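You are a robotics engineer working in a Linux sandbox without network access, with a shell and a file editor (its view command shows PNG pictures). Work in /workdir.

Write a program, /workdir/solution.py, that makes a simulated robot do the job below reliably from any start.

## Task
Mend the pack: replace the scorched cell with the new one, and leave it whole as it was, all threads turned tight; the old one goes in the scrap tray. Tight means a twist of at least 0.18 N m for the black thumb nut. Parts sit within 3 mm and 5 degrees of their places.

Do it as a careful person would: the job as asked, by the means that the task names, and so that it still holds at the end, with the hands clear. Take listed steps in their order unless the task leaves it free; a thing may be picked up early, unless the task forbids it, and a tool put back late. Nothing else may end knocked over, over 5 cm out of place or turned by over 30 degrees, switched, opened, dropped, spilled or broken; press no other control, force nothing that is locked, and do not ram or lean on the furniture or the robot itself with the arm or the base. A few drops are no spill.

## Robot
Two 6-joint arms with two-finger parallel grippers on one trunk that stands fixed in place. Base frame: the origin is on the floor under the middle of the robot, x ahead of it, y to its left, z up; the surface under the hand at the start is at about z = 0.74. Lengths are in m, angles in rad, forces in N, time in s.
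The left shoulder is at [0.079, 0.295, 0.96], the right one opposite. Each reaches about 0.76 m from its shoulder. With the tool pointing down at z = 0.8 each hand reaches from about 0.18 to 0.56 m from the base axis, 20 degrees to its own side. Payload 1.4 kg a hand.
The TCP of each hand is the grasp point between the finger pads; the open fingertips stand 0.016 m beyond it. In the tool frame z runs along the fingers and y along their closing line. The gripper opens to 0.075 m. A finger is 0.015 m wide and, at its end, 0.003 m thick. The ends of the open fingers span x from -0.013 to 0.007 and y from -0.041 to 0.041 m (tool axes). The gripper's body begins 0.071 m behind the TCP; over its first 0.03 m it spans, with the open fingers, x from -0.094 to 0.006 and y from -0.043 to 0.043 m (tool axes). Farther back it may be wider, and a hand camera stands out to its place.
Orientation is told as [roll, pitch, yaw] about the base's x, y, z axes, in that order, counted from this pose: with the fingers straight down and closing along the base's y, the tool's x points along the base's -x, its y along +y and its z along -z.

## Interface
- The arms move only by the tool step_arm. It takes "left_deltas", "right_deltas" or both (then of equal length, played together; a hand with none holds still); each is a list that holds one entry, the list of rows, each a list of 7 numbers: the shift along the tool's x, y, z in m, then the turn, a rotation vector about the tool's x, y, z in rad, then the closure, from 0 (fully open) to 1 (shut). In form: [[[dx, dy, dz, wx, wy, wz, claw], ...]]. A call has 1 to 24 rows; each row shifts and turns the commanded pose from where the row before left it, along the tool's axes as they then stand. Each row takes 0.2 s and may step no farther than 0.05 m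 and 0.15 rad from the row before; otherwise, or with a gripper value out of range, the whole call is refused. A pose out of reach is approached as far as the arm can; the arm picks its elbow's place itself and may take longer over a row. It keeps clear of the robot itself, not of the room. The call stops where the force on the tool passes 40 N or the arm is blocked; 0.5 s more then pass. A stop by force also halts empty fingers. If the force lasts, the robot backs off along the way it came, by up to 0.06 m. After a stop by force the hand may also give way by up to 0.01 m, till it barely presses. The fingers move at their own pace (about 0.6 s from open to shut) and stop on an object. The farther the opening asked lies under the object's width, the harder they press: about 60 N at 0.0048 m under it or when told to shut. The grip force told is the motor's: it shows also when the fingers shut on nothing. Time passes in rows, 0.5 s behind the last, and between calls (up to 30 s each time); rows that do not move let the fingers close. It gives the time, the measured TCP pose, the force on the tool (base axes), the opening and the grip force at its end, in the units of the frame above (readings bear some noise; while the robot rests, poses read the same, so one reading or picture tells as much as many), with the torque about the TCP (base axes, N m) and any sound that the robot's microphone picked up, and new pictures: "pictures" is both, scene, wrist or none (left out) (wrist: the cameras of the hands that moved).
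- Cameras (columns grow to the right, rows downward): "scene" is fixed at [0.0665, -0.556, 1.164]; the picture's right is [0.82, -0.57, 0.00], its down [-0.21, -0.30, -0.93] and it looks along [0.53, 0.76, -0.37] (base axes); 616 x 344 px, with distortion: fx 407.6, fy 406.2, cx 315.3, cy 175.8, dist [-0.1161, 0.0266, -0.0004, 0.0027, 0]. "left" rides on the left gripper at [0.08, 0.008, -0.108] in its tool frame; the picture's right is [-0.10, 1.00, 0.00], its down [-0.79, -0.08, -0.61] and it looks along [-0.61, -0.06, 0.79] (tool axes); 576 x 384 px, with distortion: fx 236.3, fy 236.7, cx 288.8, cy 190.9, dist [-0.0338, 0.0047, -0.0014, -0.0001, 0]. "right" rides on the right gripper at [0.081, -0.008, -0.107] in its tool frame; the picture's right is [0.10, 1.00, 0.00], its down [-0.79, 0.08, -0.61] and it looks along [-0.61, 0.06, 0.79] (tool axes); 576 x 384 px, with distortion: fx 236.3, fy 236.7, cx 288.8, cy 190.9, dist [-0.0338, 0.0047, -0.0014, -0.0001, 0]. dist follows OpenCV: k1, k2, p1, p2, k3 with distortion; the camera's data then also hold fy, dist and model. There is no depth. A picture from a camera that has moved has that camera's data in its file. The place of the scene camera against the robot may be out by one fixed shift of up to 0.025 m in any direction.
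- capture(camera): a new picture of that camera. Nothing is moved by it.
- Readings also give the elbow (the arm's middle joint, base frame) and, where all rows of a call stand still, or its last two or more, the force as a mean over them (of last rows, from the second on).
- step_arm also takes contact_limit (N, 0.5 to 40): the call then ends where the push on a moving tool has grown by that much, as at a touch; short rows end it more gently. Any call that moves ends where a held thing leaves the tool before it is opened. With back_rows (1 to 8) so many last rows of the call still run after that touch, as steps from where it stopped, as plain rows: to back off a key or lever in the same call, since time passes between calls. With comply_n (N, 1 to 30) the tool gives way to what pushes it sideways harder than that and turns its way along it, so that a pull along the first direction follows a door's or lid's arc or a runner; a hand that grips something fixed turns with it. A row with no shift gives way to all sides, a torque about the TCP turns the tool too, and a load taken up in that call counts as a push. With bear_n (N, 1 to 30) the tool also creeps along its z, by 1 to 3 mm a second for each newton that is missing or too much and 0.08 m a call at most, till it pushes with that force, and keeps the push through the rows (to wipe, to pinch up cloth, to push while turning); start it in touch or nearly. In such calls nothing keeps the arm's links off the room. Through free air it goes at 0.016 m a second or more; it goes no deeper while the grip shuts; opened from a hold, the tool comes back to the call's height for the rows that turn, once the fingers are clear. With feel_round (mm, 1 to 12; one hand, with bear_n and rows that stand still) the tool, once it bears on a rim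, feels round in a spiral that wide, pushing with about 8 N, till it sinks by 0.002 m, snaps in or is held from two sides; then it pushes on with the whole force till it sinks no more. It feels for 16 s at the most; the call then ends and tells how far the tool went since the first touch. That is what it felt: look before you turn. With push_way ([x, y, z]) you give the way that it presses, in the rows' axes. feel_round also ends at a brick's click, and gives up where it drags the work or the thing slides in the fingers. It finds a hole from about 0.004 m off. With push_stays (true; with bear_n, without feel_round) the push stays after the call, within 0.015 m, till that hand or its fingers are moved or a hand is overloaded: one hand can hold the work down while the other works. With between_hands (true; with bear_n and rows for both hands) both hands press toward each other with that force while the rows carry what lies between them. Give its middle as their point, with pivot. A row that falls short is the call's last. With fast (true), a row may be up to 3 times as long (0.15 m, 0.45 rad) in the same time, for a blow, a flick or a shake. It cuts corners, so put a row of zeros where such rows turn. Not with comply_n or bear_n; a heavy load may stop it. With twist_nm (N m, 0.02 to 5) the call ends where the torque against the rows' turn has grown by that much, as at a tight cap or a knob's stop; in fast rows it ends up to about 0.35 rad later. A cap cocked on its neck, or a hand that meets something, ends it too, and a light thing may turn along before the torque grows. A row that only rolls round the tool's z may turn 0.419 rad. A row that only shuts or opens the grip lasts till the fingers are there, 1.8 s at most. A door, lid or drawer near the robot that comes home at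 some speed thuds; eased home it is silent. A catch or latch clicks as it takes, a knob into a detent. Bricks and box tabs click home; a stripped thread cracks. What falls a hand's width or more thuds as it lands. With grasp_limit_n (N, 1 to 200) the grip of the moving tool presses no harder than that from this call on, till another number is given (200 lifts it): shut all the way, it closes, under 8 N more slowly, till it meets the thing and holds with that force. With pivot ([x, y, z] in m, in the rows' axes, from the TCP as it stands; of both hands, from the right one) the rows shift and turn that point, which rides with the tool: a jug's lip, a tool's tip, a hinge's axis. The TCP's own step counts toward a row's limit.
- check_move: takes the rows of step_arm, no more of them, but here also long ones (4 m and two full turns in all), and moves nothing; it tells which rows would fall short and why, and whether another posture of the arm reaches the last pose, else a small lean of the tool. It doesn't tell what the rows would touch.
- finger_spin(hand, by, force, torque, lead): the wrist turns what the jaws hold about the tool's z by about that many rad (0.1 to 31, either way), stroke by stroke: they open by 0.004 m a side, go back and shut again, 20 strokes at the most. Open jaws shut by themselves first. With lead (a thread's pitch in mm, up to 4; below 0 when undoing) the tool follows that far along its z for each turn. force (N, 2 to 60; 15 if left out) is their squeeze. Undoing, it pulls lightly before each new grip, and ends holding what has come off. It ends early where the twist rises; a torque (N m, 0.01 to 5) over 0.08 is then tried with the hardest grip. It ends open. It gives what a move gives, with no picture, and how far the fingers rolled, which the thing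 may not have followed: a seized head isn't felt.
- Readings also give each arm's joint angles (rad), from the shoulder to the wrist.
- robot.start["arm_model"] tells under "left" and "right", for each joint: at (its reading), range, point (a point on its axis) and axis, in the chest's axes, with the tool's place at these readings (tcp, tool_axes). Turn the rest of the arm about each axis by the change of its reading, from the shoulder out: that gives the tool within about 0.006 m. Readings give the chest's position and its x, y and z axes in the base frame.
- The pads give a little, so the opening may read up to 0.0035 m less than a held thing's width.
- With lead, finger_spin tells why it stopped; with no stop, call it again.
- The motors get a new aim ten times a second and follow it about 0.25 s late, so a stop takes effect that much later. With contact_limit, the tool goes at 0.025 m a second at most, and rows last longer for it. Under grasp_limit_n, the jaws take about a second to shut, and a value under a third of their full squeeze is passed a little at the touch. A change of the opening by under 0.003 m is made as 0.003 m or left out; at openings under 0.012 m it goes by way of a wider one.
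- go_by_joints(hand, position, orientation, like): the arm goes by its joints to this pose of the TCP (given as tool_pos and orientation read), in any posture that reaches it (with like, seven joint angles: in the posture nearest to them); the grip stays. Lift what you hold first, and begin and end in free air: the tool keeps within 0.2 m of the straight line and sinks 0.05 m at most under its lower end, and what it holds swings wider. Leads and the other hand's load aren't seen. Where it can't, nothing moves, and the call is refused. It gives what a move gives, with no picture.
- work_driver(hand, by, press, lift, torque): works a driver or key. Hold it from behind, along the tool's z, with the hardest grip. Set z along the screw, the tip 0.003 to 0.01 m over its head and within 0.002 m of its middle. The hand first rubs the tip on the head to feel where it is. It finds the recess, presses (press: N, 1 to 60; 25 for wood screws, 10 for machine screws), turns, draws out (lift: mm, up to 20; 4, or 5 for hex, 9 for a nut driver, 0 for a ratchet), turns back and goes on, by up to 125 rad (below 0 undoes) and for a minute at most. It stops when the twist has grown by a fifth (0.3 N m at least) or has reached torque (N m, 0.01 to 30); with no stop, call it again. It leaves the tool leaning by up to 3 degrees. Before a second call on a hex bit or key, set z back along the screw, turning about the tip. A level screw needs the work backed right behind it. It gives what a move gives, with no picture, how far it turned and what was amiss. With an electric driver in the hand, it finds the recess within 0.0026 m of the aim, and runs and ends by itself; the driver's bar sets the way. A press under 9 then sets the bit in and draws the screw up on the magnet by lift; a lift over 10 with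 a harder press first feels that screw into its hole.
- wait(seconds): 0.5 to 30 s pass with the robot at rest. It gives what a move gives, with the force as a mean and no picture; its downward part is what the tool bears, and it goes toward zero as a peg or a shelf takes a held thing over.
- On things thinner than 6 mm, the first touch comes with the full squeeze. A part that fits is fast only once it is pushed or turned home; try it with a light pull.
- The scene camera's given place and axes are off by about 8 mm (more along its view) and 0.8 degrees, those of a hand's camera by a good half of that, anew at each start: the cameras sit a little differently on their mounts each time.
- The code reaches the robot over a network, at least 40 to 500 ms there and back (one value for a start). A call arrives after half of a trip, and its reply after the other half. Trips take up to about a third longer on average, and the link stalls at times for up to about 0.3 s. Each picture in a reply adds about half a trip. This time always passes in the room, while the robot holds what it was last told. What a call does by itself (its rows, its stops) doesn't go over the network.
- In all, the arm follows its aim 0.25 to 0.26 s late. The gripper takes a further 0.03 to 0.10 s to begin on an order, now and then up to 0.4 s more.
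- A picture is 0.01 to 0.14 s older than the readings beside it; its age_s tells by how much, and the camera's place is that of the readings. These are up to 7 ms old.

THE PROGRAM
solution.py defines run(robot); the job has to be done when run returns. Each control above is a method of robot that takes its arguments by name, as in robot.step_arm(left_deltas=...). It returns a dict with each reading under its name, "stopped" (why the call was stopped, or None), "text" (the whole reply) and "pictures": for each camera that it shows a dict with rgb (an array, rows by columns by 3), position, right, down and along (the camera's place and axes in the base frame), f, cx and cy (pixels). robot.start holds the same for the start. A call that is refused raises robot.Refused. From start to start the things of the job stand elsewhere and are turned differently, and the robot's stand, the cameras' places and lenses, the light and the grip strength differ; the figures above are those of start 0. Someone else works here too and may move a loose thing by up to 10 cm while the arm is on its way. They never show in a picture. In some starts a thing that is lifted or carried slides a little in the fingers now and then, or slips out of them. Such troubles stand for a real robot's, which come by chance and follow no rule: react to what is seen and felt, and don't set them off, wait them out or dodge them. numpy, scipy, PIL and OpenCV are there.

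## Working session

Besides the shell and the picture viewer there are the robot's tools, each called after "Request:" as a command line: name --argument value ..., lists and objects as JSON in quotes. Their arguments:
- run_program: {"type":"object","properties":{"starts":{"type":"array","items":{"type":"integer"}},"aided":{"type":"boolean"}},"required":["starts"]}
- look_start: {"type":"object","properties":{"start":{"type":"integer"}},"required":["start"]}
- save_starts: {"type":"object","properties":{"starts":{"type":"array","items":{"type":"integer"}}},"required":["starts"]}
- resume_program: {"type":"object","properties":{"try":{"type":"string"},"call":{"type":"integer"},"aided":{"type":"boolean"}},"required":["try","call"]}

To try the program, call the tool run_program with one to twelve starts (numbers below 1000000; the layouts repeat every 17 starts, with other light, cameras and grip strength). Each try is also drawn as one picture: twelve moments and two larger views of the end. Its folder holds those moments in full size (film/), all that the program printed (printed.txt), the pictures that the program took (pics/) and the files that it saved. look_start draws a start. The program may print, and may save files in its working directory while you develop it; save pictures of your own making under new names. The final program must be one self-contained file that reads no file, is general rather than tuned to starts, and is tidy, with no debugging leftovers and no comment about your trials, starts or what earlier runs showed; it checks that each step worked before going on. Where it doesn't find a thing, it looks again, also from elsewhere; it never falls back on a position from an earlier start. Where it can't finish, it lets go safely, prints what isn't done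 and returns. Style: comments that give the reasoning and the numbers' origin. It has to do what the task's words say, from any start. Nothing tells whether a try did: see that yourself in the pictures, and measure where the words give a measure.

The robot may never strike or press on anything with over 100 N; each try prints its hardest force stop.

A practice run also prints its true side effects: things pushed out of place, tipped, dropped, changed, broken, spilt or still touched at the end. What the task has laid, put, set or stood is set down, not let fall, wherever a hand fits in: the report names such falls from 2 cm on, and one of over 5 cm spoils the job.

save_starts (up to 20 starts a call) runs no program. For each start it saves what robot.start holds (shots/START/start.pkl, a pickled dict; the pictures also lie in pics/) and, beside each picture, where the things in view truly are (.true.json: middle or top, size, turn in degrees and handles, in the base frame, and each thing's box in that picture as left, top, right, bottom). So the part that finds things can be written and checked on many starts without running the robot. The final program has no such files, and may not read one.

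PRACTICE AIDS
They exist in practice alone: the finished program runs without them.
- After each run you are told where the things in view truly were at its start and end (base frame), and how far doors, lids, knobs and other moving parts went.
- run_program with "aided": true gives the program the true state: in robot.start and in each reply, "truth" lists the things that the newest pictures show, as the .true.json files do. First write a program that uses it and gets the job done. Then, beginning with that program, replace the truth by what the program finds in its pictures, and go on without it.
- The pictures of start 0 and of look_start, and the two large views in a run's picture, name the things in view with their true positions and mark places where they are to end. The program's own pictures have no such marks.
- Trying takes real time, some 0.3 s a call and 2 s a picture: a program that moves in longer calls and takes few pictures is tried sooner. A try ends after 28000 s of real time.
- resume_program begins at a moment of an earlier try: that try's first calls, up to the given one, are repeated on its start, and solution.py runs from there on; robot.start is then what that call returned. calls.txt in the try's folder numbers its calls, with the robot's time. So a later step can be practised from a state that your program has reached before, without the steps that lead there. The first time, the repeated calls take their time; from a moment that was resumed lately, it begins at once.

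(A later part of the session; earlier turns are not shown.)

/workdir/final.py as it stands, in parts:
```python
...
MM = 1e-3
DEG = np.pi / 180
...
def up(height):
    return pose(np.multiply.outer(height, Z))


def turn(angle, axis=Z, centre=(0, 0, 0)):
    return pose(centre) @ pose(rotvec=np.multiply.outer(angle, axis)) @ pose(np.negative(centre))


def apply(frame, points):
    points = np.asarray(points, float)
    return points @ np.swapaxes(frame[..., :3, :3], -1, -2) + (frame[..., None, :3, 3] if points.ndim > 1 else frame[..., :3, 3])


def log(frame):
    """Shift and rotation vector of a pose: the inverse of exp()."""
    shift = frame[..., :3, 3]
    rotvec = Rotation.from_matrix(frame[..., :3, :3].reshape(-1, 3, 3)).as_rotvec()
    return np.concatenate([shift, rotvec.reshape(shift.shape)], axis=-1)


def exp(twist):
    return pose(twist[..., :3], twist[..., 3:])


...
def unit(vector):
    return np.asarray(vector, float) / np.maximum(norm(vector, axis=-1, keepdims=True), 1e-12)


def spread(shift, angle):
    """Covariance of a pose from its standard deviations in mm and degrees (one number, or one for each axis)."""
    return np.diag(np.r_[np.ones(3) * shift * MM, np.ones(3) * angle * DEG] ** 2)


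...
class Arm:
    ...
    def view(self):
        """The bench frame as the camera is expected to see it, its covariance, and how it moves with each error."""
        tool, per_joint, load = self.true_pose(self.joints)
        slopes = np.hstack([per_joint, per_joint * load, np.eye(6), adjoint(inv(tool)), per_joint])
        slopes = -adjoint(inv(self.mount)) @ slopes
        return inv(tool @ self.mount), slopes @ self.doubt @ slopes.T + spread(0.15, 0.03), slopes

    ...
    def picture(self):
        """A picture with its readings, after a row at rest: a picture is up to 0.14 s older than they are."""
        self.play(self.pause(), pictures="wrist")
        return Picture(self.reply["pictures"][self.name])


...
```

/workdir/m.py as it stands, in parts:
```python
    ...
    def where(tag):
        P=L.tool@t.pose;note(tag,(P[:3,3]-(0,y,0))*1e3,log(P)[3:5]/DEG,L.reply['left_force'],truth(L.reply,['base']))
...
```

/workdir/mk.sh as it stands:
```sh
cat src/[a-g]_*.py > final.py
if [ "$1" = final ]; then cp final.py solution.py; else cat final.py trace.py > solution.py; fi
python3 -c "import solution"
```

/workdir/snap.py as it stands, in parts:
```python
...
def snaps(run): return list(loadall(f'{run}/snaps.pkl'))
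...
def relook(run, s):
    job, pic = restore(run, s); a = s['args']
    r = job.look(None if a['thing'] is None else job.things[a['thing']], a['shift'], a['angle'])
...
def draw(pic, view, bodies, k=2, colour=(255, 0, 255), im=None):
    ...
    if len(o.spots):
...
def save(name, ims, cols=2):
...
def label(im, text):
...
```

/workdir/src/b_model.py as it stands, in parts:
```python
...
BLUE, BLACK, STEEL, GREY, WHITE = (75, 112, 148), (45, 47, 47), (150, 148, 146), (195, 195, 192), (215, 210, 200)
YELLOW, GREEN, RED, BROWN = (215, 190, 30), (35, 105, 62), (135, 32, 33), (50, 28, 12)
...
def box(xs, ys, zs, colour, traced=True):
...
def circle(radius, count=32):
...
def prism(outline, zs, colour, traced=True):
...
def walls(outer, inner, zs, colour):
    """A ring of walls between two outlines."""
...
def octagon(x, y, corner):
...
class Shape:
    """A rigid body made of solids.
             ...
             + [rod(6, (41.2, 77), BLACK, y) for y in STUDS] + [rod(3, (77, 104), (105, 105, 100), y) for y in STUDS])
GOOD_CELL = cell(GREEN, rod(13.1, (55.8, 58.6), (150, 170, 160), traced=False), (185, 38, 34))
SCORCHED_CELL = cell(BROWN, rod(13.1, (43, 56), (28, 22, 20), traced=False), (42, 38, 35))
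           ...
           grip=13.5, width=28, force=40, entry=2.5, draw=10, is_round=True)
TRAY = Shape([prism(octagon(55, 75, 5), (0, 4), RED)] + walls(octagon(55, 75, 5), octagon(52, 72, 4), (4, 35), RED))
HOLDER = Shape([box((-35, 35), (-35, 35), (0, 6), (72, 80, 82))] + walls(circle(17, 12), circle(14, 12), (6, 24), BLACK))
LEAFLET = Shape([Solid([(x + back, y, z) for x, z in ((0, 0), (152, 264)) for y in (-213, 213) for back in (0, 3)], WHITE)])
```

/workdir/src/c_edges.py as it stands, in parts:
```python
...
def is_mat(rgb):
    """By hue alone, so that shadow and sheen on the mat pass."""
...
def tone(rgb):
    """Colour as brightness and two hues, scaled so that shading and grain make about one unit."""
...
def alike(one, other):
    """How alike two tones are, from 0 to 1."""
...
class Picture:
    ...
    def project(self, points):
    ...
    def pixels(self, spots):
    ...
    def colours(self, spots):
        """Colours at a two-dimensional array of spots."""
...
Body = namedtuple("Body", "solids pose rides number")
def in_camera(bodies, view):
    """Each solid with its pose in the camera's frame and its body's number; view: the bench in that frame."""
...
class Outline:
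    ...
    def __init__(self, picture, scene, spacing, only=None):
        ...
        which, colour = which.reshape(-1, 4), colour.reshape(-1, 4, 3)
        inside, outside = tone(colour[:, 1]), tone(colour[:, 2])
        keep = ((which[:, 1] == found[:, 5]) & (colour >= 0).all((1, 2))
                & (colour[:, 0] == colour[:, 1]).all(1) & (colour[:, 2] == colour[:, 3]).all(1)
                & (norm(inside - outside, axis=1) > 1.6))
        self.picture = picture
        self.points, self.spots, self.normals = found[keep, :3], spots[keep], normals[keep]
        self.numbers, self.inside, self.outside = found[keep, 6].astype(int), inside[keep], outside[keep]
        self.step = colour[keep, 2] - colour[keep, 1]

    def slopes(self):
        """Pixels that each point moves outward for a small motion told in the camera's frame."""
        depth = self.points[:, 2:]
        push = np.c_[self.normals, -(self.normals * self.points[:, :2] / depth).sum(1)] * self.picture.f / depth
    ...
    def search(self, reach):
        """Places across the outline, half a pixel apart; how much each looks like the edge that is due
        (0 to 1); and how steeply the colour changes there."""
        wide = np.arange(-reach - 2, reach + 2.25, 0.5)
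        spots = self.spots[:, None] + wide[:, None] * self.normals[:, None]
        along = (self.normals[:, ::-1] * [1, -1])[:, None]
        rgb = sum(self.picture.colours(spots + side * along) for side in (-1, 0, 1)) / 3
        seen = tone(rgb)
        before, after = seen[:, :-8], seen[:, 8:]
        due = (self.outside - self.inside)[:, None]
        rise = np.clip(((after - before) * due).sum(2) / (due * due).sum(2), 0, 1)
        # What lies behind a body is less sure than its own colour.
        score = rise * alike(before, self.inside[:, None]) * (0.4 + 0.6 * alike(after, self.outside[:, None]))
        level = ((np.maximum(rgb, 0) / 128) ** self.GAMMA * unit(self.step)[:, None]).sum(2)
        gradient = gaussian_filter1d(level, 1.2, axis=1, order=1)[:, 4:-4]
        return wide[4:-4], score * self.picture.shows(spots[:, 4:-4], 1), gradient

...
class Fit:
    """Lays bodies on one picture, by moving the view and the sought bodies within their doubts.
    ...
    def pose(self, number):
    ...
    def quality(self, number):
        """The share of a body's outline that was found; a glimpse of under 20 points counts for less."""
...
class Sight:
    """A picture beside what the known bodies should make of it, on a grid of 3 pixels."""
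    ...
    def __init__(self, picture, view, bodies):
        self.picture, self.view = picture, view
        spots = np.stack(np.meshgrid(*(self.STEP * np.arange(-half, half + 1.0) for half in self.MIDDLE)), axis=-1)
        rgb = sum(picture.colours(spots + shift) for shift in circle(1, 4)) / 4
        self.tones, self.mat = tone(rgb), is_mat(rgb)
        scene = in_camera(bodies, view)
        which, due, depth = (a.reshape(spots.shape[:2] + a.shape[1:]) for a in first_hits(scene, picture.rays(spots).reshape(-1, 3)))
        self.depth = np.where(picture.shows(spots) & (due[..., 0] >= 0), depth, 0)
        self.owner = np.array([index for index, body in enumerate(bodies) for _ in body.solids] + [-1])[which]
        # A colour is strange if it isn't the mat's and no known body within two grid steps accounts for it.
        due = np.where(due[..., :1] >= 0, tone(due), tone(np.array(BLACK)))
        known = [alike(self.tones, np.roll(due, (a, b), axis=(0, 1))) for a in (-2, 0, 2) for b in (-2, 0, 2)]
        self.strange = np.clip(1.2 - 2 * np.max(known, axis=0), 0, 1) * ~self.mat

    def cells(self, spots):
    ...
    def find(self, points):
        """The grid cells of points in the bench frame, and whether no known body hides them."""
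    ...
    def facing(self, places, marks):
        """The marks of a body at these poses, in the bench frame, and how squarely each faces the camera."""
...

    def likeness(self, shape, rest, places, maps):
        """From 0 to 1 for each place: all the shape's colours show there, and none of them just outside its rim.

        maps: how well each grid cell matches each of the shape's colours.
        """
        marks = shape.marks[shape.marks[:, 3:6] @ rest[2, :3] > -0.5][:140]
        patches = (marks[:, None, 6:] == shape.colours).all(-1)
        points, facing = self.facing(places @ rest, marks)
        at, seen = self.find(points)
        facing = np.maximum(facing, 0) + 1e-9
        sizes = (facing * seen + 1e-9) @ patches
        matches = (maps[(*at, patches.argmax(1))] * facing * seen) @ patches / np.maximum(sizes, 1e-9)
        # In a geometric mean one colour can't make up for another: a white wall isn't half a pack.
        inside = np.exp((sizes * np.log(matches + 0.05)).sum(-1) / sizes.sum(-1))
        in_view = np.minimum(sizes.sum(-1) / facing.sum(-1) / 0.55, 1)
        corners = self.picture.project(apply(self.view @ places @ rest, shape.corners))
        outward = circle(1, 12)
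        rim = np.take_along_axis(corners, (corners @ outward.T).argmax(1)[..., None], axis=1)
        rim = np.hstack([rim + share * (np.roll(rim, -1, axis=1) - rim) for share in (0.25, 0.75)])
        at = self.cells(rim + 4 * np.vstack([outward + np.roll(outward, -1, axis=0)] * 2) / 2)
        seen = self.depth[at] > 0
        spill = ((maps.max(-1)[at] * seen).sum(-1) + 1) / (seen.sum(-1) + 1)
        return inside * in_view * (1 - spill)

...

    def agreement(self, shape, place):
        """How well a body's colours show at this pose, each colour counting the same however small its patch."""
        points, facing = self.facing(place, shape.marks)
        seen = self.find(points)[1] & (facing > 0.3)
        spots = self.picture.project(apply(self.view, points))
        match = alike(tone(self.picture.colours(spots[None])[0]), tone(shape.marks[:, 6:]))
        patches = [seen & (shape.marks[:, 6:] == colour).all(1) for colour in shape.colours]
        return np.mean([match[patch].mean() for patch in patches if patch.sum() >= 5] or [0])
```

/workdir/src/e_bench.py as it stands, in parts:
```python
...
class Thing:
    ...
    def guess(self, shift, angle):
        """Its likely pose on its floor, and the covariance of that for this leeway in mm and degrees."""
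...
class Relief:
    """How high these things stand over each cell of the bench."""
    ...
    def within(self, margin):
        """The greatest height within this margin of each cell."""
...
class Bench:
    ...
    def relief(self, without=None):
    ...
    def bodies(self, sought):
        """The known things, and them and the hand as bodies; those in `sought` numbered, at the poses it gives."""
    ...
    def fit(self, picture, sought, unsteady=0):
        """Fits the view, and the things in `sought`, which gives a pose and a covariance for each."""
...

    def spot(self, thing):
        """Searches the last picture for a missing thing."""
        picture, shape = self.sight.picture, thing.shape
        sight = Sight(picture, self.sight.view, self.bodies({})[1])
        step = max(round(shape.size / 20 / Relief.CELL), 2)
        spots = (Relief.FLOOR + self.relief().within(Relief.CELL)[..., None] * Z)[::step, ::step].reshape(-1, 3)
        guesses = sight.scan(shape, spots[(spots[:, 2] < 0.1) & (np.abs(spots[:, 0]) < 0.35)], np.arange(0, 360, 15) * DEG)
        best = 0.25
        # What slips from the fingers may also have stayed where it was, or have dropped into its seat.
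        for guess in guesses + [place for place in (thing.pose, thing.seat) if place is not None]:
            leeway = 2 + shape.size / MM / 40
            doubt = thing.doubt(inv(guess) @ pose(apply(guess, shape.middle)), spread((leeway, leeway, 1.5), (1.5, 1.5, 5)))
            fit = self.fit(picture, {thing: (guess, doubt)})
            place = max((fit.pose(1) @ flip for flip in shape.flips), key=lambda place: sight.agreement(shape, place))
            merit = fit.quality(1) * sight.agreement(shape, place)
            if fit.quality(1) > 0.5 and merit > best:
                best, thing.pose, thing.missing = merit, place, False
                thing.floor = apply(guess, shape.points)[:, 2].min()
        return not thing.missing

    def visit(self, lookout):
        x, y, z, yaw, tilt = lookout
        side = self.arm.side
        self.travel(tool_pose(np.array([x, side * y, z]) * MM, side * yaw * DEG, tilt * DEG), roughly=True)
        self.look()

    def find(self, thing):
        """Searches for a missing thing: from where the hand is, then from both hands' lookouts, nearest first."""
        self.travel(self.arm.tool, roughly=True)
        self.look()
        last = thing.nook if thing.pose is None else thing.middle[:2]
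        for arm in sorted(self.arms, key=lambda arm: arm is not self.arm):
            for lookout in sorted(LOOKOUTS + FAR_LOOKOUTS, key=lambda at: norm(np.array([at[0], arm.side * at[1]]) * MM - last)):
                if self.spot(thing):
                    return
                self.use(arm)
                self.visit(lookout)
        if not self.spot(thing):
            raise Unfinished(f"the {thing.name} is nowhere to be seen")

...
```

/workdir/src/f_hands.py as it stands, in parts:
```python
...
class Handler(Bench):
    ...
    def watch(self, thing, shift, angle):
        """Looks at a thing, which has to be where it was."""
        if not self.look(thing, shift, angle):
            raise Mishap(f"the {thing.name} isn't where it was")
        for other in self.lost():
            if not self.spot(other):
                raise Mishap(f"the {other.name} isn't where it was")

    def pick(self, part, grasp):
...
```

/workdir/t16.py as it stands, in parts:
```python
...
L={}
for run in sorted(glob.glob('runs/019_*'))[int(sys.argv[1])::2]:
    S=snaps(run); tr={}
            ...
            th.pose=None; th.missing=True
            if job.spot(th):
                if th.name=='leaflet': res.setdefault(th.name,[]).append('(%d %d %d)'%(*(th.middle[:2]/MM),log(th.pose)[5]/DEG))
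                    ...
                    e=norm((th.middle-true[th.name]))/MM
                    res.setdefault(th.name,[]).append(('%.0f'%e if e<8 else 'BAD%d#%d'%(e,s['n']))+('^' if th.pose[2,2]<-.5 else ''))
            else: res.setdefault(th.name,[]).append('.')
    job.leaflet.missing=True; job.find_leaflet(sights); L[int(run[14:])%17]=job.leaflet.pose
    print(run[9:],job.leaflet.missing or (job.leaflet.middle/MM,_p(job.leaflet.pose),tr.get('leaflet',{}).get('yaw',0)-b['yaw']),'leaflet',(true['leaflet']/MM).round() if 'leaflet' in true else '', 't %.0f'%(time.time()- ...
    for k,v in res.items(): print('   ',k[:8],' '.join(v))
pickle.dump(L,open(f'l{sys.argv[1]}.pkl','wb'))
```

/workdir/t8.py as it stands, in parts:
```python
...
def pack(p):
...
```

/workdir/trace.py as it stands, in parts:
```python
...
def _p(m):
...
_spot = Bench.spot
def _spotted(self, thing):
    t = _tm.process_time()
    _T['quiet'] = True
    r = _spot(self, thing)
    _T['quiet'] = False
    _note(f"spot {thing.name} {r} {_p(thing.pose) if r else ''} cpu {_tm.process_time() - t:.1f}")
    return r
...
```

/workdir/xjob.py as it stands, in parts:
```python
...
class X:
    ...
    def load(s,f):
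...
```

View /workdir/v/a.png

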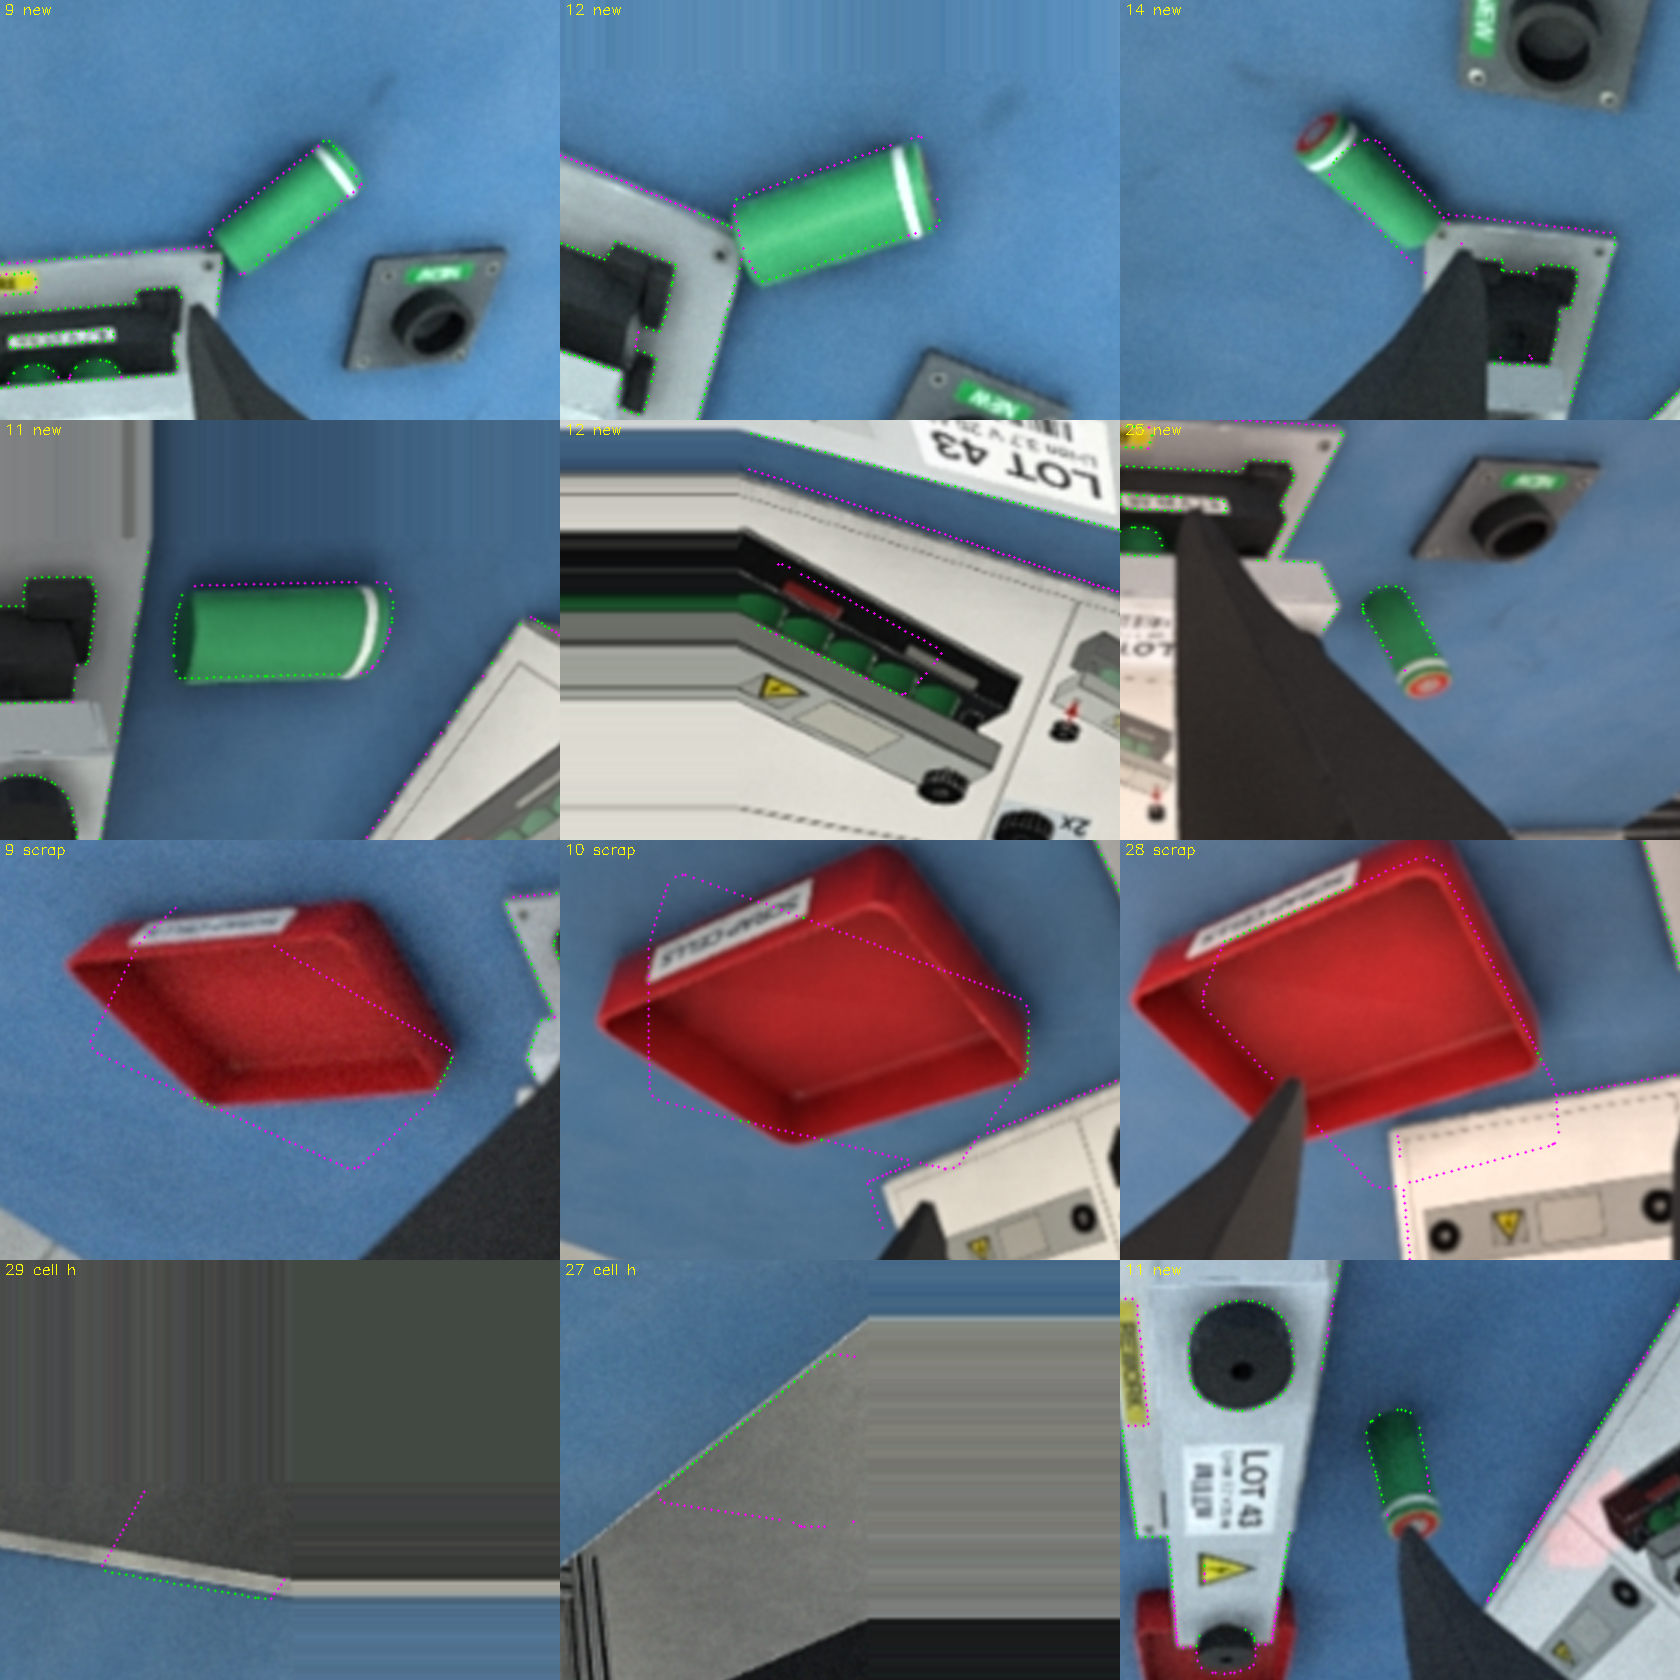

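```bash
cd /workdir && cat > t19.py <<'E'
from snap import *
from snap import _p
cols={}
NEW = {0:(.076,.211),1:(-.04,.166),2:(.089,.087),3:(.059,.187),4:(-.095,.208),5:(.095,.09),6:(-.022,.173),7:(-.118,.002),8:(-.094,.313),9:(.077,.164),10:(.091,-.05),11:(.077,.2),12:(.087,.176),13:(-.059,.2),14:(-.114,.054),15:(-.134,.127),16:(-.069,.153)}
for run in sorted(glob.glob('runs/019_*')):
    S=snaps(run); k=int(run[14:])%17
    for s in S[8:16]:
        job,pic,_=relook(run,s); th=job.new_cell; p=pose(NEW[k]+(0,))
        if k in (5,16): p=p@turn(np.radians({5:90,16:41}[k]))@up(.0128)@turn(np.pi/2,X)@up(-.0325)
        if k in (5,16): p=max((p@f for f in th.shape.flips),key=lambda p:job.sight.agreement(th.shape,p))
        if norm(apply(job.sight.view@p,th.shape.middle))>.3: continue
        th.pose=p; f=job.fit(pic,{th:th.guess(2,2)})
        if f.due[1]<45: continue
        p=f.pose(1); job.sight.view=f.view
        pts,fc=job.sight.facing(p,th.shape.marks); seen=job.sight.find(pts)[1]&(fc>.3)
        rgb=pic.colours(pic.project(apply(f.view,pts))[None])[0]
        for m,c in zip(th.shape.marks[seen],rgb[seen]): cols.setdefault((k in (5,16),tuple(m[6:].astype(int).tolist())),[]).append(c)
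for k,v in sorted(cols.items()): print(k,len(v),np.percentile(v,[15,50,85],axis=0).round().astype(int).tolist())
run='runs/019_start76'; job,pic,_=relook(run,snaps(run)[9]); s=job.sight; shape=TRAY
maps = np.minimum(1.5 * alike(s.tones[:, :, None], tone(shape.colours)), 1) * ((0.3 + 0.7 * s.strange) * ~s.mat)[..., None]
print(s.likeness(shape,shape.rests[0],np.array([pose((0,-.27,0)),pose((.004,-.272,0)),pose((.0226,-.2679,0),(0,0,2.21))]),maps),len(shape.corners),_p(shape.rests[0]))
cv2.imwrite('v/a.png',cv2.resize(np.hstack([maps[...,0],s.strange]),None,fx=3,fy=3,interpolation=0)*255)
E
python3 t19.py
```

```text
(False, (35, 105, 62)) 2543 [[26, 77, 56], [35, 101, 70], [67, 126, 95]]
(False, (150, 148, 146)) 248 [[123, 106, 97], [146, 127, 124], [177, 172, 166]]
(False, (150, 170, 160)) 210 [[92, 75, 66], [141, 138, 130], [163, 185, 178]]
(False, (185, 38, 34)) 599 [[134, 39, 36], [158, 68, 61], [175, 108, 90]]
(True, (35, 105, 62)) 1707 [[38, 99, 72], [54, 135, 90], [63, 147, 98]]
(True, (150, 148, 146)) 20 [[62, 124, 89], [72, 133, 95], [79, 139, 101]]
(True, (150, 170, 160)) 82 [[56, 102, 92], [157, 182, 173], [185, 211, 201]]
(True, (185, 38, 34)) 21 [[44, 104, 89], [62, 129, 93], [70, 140, 102]]
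[0.7 0.7 0.7] 12 [0.0 0.0 0.0 | 0.0 0.0 0.0][ WARN:0@19.653] global loadsave.cpp:1063 imwrite_ Unsupported depth image for selected encoder is fallbacked to CV_8U.
```

View /workdir/v/a.png

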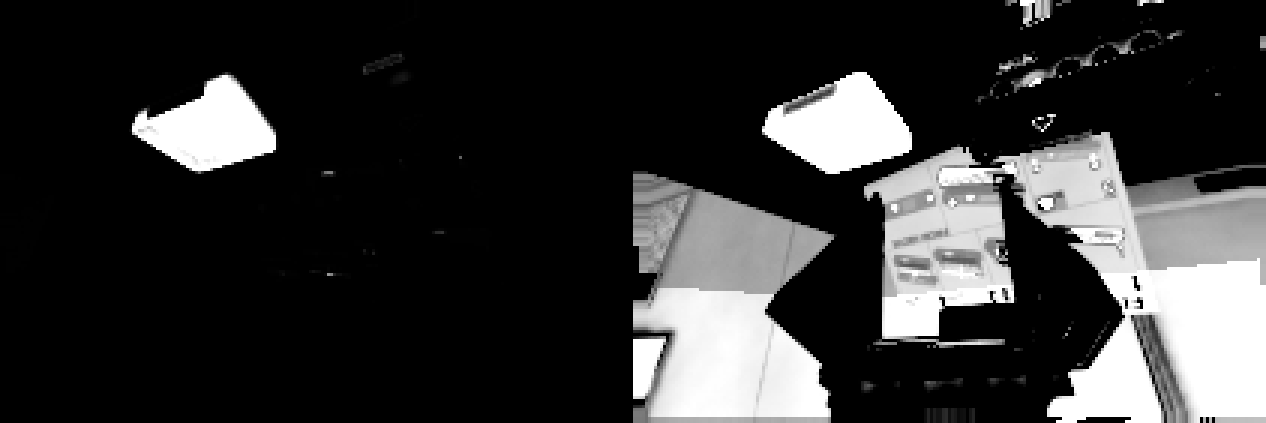

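```bash
cd /workdir && python3 - <<'E'
p='src/c_edges.py'; s=open(p).read()
a=s.index("    def likeness(self"); b=s.index("    def agreement(self")
s=s[:a]+'''    def maps(self, shape):
        """How well each grid cell matches each of a shape's colours, with some allowance for shading."""
        if shape not in self.matched:
            match = np.minimum(1.5 * alike(self.tones[:, :, None], tone(shape.colours)), 1)
            self.matched[shape] = match * ((0.3 + 0.7 * self.strange) * ~self.mat)[..., None]
        return self.matched[shape]

    def likeness(self, shape, rest, places):
        """From 0 to 1 for a shape moved from `rest` by each of `places`: all its colours show there,
        no mat shows just inside its rim, and none of its colours just outside."""
        marks = shape.marks[shape.marks[:, 3:6] @ rest[2, :3] > -0.5][:140]
        patches = (marks[:, None, 6:] == shape.colours).all(-1)
        points, facing = self.facing(places @ rest, marks)
        at, seen = self.find(points)
        facing = np.maximum(facing, 0) + 1e-9
        sizes = (facing * seen + 1e-9) @ patches
        matches = (self.maps(shape)[(*at, patches.argmax(1))] * facing * seen) @ patches / np.maximum(sizes, 1e-9)
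        # In a geometric mean one colour can't make up for another: a white wall isn't half a pack.
        inside = np.exp((sizes * np.log(matches + 0.05)).sum(-1) / sizes.sum(-1))
        in_view = np.minimum(sizes.sum(-1) / facing.sum(-1) / 0.7, 1)
        corners = self.picture.project(apply(self.view @ places @ rest, shape.corners))
        outward = circle(1, 12)
        rim = np.take_along_axis(corners, (corners @ outward.T).argmax(1)[..., None], axis=1)
        rim = np.hstack([rim + share * (np.roll(rim, -1, axis=1) - rim) for share in (0.25, 0.75)])
        outward = np.vstack([unit(outward + np.roll(outward, -1, axis=0))] * 2)
        inner, outer = self.cells(rim - 2 * outward), self.cells(rim + 4 * outward)
        seen = self.depth[outer] > 0
        spill = ((self.maps(shape).max(-1)[outer] * seen).sum(-1) + 1) / (seen.sum(-1) + 1)
        return inside * in_view * (1 - spill) * (1 - 0.7 * self.mat[inner].mean(-1))

    def scan(self, shape, spots, yaws, rise=0):
        """The likeliest few poses of a shape that rests near one of these spots, give or take `rise` in height."""
        at, seen = self.find(spots + apply(shape.rests[0], shape.middle))
        spots = spots[seen & (maximum_filter(self.maps(shape).max(-1), 3)[at] > 0.4)]
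        dice, eye, found = np.random.default_rng(0), inv(self.view)[:3, 3], []
        for rest in shape.rests if len(spots) else []:
            upright = shape.is_round and abs(rest[2, 2]) > 0.5
            places = (pose(spots)[:, None] @ turn(yaws[:1] if upright else yaws)).reshape(-1, 4, 4)
            scores = np.concatenate([self.likeness(shape, rest, some) for some in np.array_split(places, len(places) // 3000 + 1)])
            for _ in range(max(6 // len(shape.rests), 3)):
                best = places[scores.argmax()]
                near = norm(places[:, :3, 3] - best[:3, 3], axis=1) < max(shape.size / 4, 15 * MM)
                scores[near & (places[:, :3, 0] @ best[:3, 0] > np.cos(40 * DEG))] = 0
                for size in (1, 0.6, 0.35, 0.2):
                    steps = size * dice.standard_normal((300, 6)) * (np.arange(300) > 0)[:, None]
                    sight_line = (best[:3, 3] - eye) / (best[2, 3] - eye[2])
                    slide = exp(steps * [2 * MM + shape.size / 30, 2 * MM + shape.size / 30, 0, 0, 0, 6 * DEG])
                    tries = pose(rise * steps[:, 2:3] * sight_line) @ best @ slide
                    merits = self.likeness(shape, rest, tries)
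                    best = tries[merits.argmax()]
                found.append((merits.max(), best @ rest))
        return [place for merit, place in sorted(found, key=lambda pair: -pair[0])[:5] if merit > 0.15]

'''+s[b:]
s=s.replace("        self.picture, self.view = picture, view\n        spots = np.stack","        self.picture, self.view, self.matched = picture, view, {}\n        spots = np.stack")
open(p,'w').write(s)
p='src/b_model.py'; s=open(p).read()
s=s.replace("(35, 105, 62)","(42, 118, 78)").replace("(150, 170, 160), traced=False), (185, 38, 34))","(160, 180, 170), traced=False), (172, 52, 46))")
s=s.replace("TRAY = Shape([prism(octagon(55, 75, 5), (0, 4), RED)] + walls(","TRAY = Shape([prism(octagon(55, 75, 5), (0, 4), RED), box((-55.1, -55), (-46, 46), (8, 28), STEEL, False)]\n             + walls(")
open(p,'w').write(s)
p='src/e_bench.py'; s=open(p).read()
a=s.index("    def spot(self"); b=s.index("    def visit(self")
s=s[:a]+'''    def spot(self, thing, sight=None, beat=0.25):
        """Searches a picture, by default the last, for a thing. A sighting counts if its merit beats the one given.

        Returns the merit: the likeness in colour times the share of outline found, less for a far or partial view.
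        """
        sight, shape, was_missing = sight or self.sight, thing.shape, thing.missing
        thing.missing = True
        others = sight.hand + [body._replace(number=None) for body in self.bodies({})[1] if not body.rides]
        sight, thing.missing = Sight(sight.picture, sight.view, others), was_missing
        step = max(round(shape.size / 20 / Relief.CELL), 2)
        spots = (Relief.FLOOR + self.relief(thing).within(Relief.CELL)[..., None] * Z)[::step, ::step].reshape(-1, 3)
        guesses = sight.scan(shape, spots[(spots[:, 2] < 0.1) & (np.abs(spots[:, 0]) < 0.35)], np.arange(0, 360, 15) * DEG)
        # What slips from the fingers may also have stayed where it was, or have dropped into its seat.
        for guess in guesses + [place for place in (thing.pose, thing.seat) if place is not None]:
            leeway = 2 + shape.size / MM / 40
            doubt = thing.doubt(inv(guess) @ pose(apply(guess, shape.middle)), spread((leeway, leeway, 1.5), (1.5, 1.5, 5)))
            fit = Fit(sight.picture, sight.view, others + [Body(shape.solids, guess, False, 1)], [spread(0.01, 0.01), doubt])
            place = max((fit.pose(1) @ flip for flip in shape.flips), key=lambda place: sight.agreement(shape, place))
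            merit = sight.likeness(shape, place, pose()[None])[0] * fit.found[1] / (fit.due[1] + 15)
            if fit.quality(1) > 0.5 and merit > beat:
                beat, thing.pose, thing.missing = merit, place, False
                thing.floor = apply(guess, shape.points)[:, 2].min()
        return beat

'''+s[b:]
s=s.replace("                if self.spot(thing):\n                    return\n","                self.spot(thing)\n                if not thing.missing:\n                    return\n")
s=s.replace("        if not self.spot(thing):\n            raise","        self.spot(thing)\n        if thing.missing:\n            raise")
open(p,'w').write(s)
p='src/c_edges.py'; s=open(p).read()
s=s.replace("        scene = in_camera(bodies, view)\n        which, due","        self.hand, scene = [body for body in bodies if body.rides], in_camera(bodies, view)\n        which, due")
open(p,'w').write(s)
p='src/f_hands.py'; s=open(p).read()
s=s.replace("            if not self.spot(other):\n","            self.spot(other)\n            if other.missing:\n")
open(p,'w').write(s)
p='trace.py'; s=open(p).read()
s=s.replace("def _spotted(self, thing):","def _spotted(self, thing, *a):").replace("r = _spot(self, thing)","r = _spot(self, thing, *a)").replace("{r} {_p(thing.pose) if r else ''}","{r:.2f} {'' if thing.missing else _p(thing.pose)}")
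open(p,'w').write(s)
s=open('t16.py').read()
s=s.replace("if job.spot(th):","job.leaflet.pose=LL[int(run[14:])%17]; job.leaflet.missing=False; m=job.spot(th)\n            if not th.missing:").replace("L={}","L={}; LL=pickle.load(open('leaflets.pkl','rb'))")
s=s.replace("+('^' if th.pose[2,2]<-.5 else ''))","+('^' if th.pose[2,2]<-.5 else '')+':%.0f'%(100*m))")
a=s.index("    job.leaflet.missing=True; job.find"); b=s.index("    for k,v in res")
s=s[:a]+"    print(run[9:],'t %.0f'%(time.time()-t0))\n"+s[b:]
s=s[:s.index("pickle.dump(L")]
open('t16.py','w').write(s)
E
sh mk.sh; export OMP_NUM_THREADS=1 OPENBLAS_NUM_THREADS=1; python3 t16.py 0 > o0 & python3 t16.py 1 > o1; wait; cat o0 o1
```

```text
start116 t 64
    cell hol . . . . . . . . . . . . . . . .
    scrap tr 2:36 3:53 4:35 . . . 4:41 4:50 2:49 . . 2:53 2:41 1:70 . .
    new cell 1:28 . 1:41 . 1:47 3:25 0:39 . 1:44 . 1:34 . 1:49 . 1:45 2:40
start2 t 71
    cell hol . . . 1:28 . . . . . . . . . . . .
    scrap tr 2:53 3:50 BAD11#11:29 . . . 3:36 4:50 3:44 . . 3:52 2:42 2:62 . .
    new cell . . 1:46 . . 6:38 . . . . 1:32 . . . . 3:40
start33 t 80
    cell hol . . . . . . . . . . . . . . . .
    scrap tr 3:45 3:51 3:35 . . . 4:41 5:44 2:37 . . 2:51 2:37 1:61 . .
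    new cell . . . . . . . . . 3:28 . . 1:30 . 3:28 1:30
start45 t 74
    cell hol . . . . . . . . . . . . . . . .
    scrap tr 3:49 3:48 4:37 . . . 3:43 5:51 4:44 . . 2:53 2:39 2:67 . .
    new cell 2:28 . . 1:47 1:38 1:52 . . 1:27 1:28 2:26 . . . 1:29 .
start76 t 70
    cell hol . . . BAD369#12:27 . . . . . . . . . . . .
    scrap tr 3:39 4:53 BAD12#11:34 . . . 4:40 8:49 2:39 . . 3:44 2:42 1:57 . .
    new cell 1:48 . . 2:48 2:37 2:25 . . 3:37 3:47 . . . . . 4:26
start17 t 67
    cell hol . . . . . . . . . . . . . . . .
    scrap tr 4:45 3:46 4:35 . . . 3:25 4:44 2:28 . . 2:45 3:36 4:65 . .
    new cell 1:27 . . 2:46 2:38 1:48 . . 2:29 0:33 . . . . 2:26 .
start24 t 72
    cell hol . . . . . . . . . . . . . . . .
    scrap tr 3:38 4:46 BAD13#11:25 . . . 3:34 5:42 4:48 . . 4:53 3:40 2:69 . .
    new cell 1:32 . 3:35 . 1:42 2:27 1:38 . 1:28 . 0:48 . 1:52 . 1:41 .
start38 t 72
    cell hol . . . 0:26 . . . . . . . . . . . .
    scrap tr 2:39 3:49 4:35 . . . 3:45 5:51 3:50 . . 2:54 3:40 1:57 . .
    new cell 2:45 . . 1:40 1:39 1:51 . . 2:51 2:51 BAD29#27:28 . . . 1:43 2:46
start56 t 73
    cell hol . . . . . . . . . . . . . . . .
    scrap tr 2:39 3:51 5:45 . . . 3:38 5:52 2:33 . . 2:51 3:42 1:65 . .
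    new cell . . . . . . . . . . BAD10#27:30 . . . . .
start95 t 69
    cell hol . . . . . . . . . . . . . . . .
    scrap tr 2:44 4:52 4:28 . 7:29 . 3:37 8:51 2:45 . . 2:46 2:42 1:61 . .
    new cell . . 0:40 . . 1:26 . 1:42 . . 1:50 . . 1:27 . .
```

```bash
cd /workdir && cat > t20.py <<'E'
from snap import *
from snap import _p
L=pickle.load(open('leaflets.pkl','rb')); ims=[]
def parts(self,shape,rest):
    places=pose()[None]
    marks = shape.marks[shape.marks[:, 3:6] @ rest[2, :3] > -0.5][:140]
    patches = (marks[:, None, 6:] == shape.colours).all(-1)
    points, facing = self.facing(places @ rest, marks); at, seen = self.find(points); facing = np.maximum(facing, 0) + 1e-9
    sizes = (facing * seen + 1e-9) @ patches
    matches = (self.maps(shape)[(*at, patches.argmax(1))] * facing * seen) @ patches / np.maximum(sizes, 1e-9)
    return f"L {self.likeness(shape,rest,places)[0]:.2f} match {(matches[0]*100).round()} sizes {sizes[0]} strange {self.strange[at][seen].mean():.2f} mat {self.mat[at][seen].mean():.2f}"
for st,n,name in [(33,9,'new'),(33,12,'new'),(33,14,'new'),(56,11,'new'),(17,12,'new'),(17,9,'scrap'),(17,12,'cell h'),(33,14,'cell h'),(56,12,'cell h')]:
    run=f'runs/019_start{st}'; job,pic,_=relook(run,snaps(run)[n-1]); th=next(t for t in job.things if t.name.startswith(name))
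    p={'new':{33:pose((-.069,.153,0))@turn(41*DEG)@up(.013)@turn(np.pi/2,X)@up(-.0325)@GOOD_CELL.flips[0],56:pose((.095,.09,0))@turn(91*DEG)@up(.013)@turn(np.pi/2,X)@up(-.0325),17:pose((.076,.211,0))}[st],'scrap':pose((0,-.27,0)),'cell h':pose((0,.24,0))}[name]
    s=job.sight; p=max((p@f for f in th.shape.flips),key=lambda p:s.agreement(th.shape,p))
    th.pose=p; f=job.fit(pic,{th:th.guess(3,3)}); th.missing=True
    print(st,n,name,f.found[1],f.due[1],_p(inv(p)@f.pose(1)),parts(s,th.shape,f.pose(1)))
    k=5; im=draw(pic,f.view,f.bodies,k); c=pic.pixels(pic.project(apply(f.view@f.pose(1),th.shape.middle)))*k
    ims.append(label(cv2.getRectSubPix(im,(520,400),(float(c[0]),float(c[1]))),f'{st} {n} {name}'))
save('a',ims,3)
E
python3 t20.py
```

```text
33 9 new 13.0 45 [-1.5 -0.0 -1.9 | 0.0 0.7 0.0] L 0.51 match [63.  8. 17.  0.] sizes [42.5  0.9  2.1  0. ] strange 0.40 mat 0.11
33 12 new 36.0 60 [-2.1 -0.1 -0.6 | 0.0 0.3 -0.0] L 0.42 match [59. 25. 15.  0.] sizes [40.8  0.8  1.5  0.4] strange 0.41 mat 0.14
33 14 new 18.0 54 [-2.2 -0.2 0.4 | 0.0 -0.2 -0.0] L 0.43 match [62. 54.  0.  4.] sizes [36.   1.3  0.5  4.3] strange 0.44 mat 0.15
56 11 new 40.0 77 [1.9 0.1 0.1 | -0.0 -0.0 -0.0] L 0.55 match [68. 43. 37.  0.] sizes [41.   0.3  3.4  0.1] strange 0.50 mat 0.09
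17 12 new 42.0 44 [0.7 1.4 0.1 | 0.1 0.1 0.0] L 0.61 match [72. 49. 38. 24.] sizes [31.   2.   1.3  6.2] strange 0.57 mat 0.06
17 9 scrap 67.0 144 [-2.3 -0.4 -0.3 | 0.2 -0.2 0.4] L 0.57 match [65. 63.] sizes [50.3  5.8] strange 0.82 mat 0.12
17 12 cell h 70.0 76 [-0.0 0.4 0.2 | 0.3 -0.1 0.3] L 0.27 match [92. 39.] sizes [14.3 35.6] strange 0.42 mat 0.39
33 14 cell h 70.0 97 [-1.0 0.3 0.2 | -0.4 0.1 -0.2] L 0.27 match [88. 39.] sizes [ 7.7 39.9] strange 0.35 mat 0.40
56 12 cell h 76.0 78 [-0.3 0.2 0.3 | 0.3 -0.2 0.0] L 0.27 match [93. 40.] sizes [14.2 35.7] strange 0.44 mat 0.33
```

View /workdir/v/a.png

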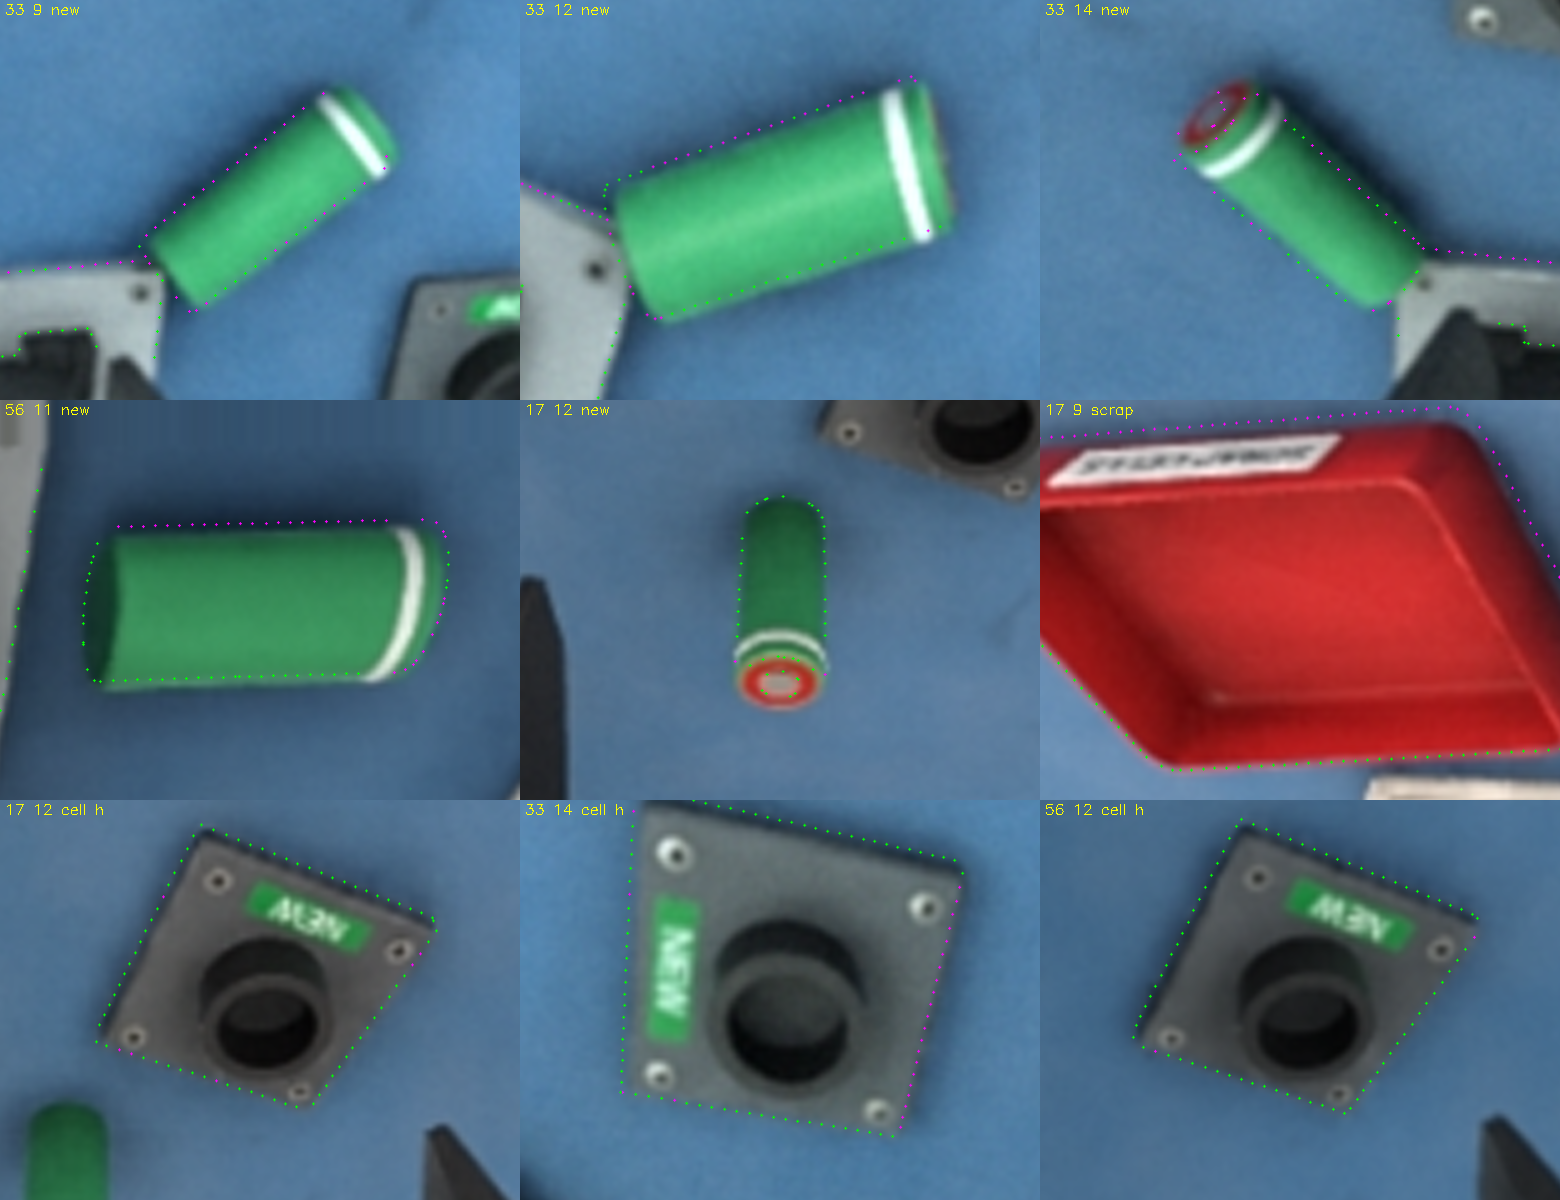

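```bash
cd /workdir && python3 - <<'E'
p='src/c_edges.py'; s=open(p).read()
s=s.replace('''        self.step = colour[keep, 2] - colour[keep, 1]
''','''        self.step = colour[keep, 2] - colour[keep, 1]
        # A body as bright as the mat is told from it by hue alone, or its shadow would pass for its edge.
        contrast = self.outside - self.inside
        self.by_hue = (colour[keep, 2] == BLUE).all(1) & (np.abs(contrast[:, 0]) < 0.45 * norm(contrast[:, 1:], axis=1))
''')
s=s.replace('''        due = (self.outside - self.inside)[:, None]
''','''        due = ((self.outside - self.inside) * np.where(self.by_hue[:, None], [0, 1, 1], 1))[:, None]
''')
s=s.replace('''        gradient = gaussian_filter1d(level, 1.2''','''        level = np.where(self.by_hue[:, None], (seen * due).sum(2), level)
        gradient = gaussian_filter1d(level, 1.2''')
s=s.replace('''        due = np.where(due[..., :1] >= 0, tone(due), tone(np.array(BLACK)))
        known = [alike(self.tones, np.roll(due, (a, b), axis=(0, 1))) for a in (-2, 0, 2) for b in (-2, 0, 2)]
''','''        due = np.where(due[..., :1] >= 0, tone(due), tone(np.array(BLACK)))
        due[(due == tone(np.array(BLUE, float))).all(-1)] = 0
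        known = [alike(self.tones, np.roll(due, (a, b), axis=(0, 1))) for a in (-2, 0, 2) for b in (-2, 0, 2)]
''')
open(p,'w').write(s)
p='src/b_model.py'; s=open(p).read()
s=s.replace("box((-35, 35), (-35, 35), (0, 6)","box((-34, 34), (-34, 34), (0, 6)")
open(p,'w').write(s)
E
sh mk.sh; python3 t20.py | cut -c1-150; cat > t21.py <<'E'
from snap import *
R=[]
for run in sorted(glob.glob('runs/019_*')):
    S=snaps(run); r=[]
    for s in S[8:16:2]+S[24:32:2]:
        job,pic,_=relook(run,s); si=job.sight
        fl=Relief.FLOOR[160:225,130:300].reshape(-1,3); at,seen=si.find(fl)
        rgb=pic.colours(pic.project(apply(si.view,fl[seen]))[None])[0] if seen.any() else np.zeros((0,3))
        rgb=rgb[is_mat(rgb)]
        if len(rgb)>500: r.append(np.r_[np.percentile(rgb[:,2]/rgb[:,0],[2,10]),np.percentile(rgb[:,2]/rgb[:,1],[2,10])])
    print(run[9:],(np.min(r,0)*100).round(),(np.median(r,0)*100).round())
E
python3 t21.py
```

```text
33 9 new 42.0 46 [-0.8 -0.0 0.4 | 0.0 0.4 0.0] L 0.86 match [88. 24. 87.  0.] sizes [42.5  0.9  2.1  0. ] strange 0.93 mat 0.07
33 12 new 53.0 63 [-0.6 0.0 0.4 | 0.0 0.4 -0.0] L 0.81 match [90. 65. 78.  0.] sizes [40.8  0.8  1.5  0.3] strange 0.93 mat 0.06
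33 14 new 35.0 55 [-0.7 -0.0 1.3 | 0.0 0.4 0.0] L 0.64 match [85. 86.  0.  6.] sizes [35.9  1.3  0.5  4.3] strange 0.91 mat 0.08
56 11 new 62.0 73 [0.0 -0.0 1.3 | 0.1 0.3 0.0] L 0.92 match [ 94. 100.  60.   0.] sizes [41.1  0.3  3.4  0.1] strange 0.95 mat 0.05
17 12 new 41.0 44 [1.9 1.3 -0.0 | 0.2 -0.3 -0.0] L 0.77 match [ 89.  54. 100.  32.] sizes [30.8  2.   1.3  6.3] strange 0.94 mat 0.06
17 9 scrap 63.0 144 [-3.0 3.2 -0.3 | 0.4 0.2 -0.2] L 0.52 match [63. 91.] sizes [50.3  5.8] strange 0.84 mat 0.16
17 12 cell h 74.0 74 [0.7 0.6 0.3 | 0.2 -0.1 0.4] L 0.51 match [99. 62.] sizes [ 7.5 39. ] strange 0.66 mat 0.34
33 14 cell h 75.0 94 [-0.6 -0.3 0.2 | -0.1 -0.0 -0.2] L 0.68 match [96. 86.] sizes [ 6.8 37.5] strange 0.71 mat 0.29
56 12 cell h 76.0 76 [0.5 0.9 0.2 | 0.2 0.1 0.1] L 0.55 match [100.  77.] sizes [ 7.5 39. ] strange 0.76 mat 0.24
start116 [158. 178. 122. 127.] [171. 187. 125. 129.]
start17 [159. 186. 124. 129.] [175. 189. 129. 131.]
start2 [160. 186. 126. 129.] [182. 189. 128. 130.]
start24 [161. 180. 123. 128.] [173. 184. 126. 129.]
start33 [165. 186. 125. 129.] [181. 189. 128. 130.]
start38 [163. 185. 123. 129.] [172. 190. 128. 130.]
start45 [165. 178. 127. 129.] [182. 190. 129. 131.]
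start56 [161. 187. 124. 130.] [182. 189. 129. 131.]
start76 [160. 185. 124. 130.] [180. 189. 129. 130.]
start95 [165. 177. 126. 128.] [176. 187. 127. 129.]
```

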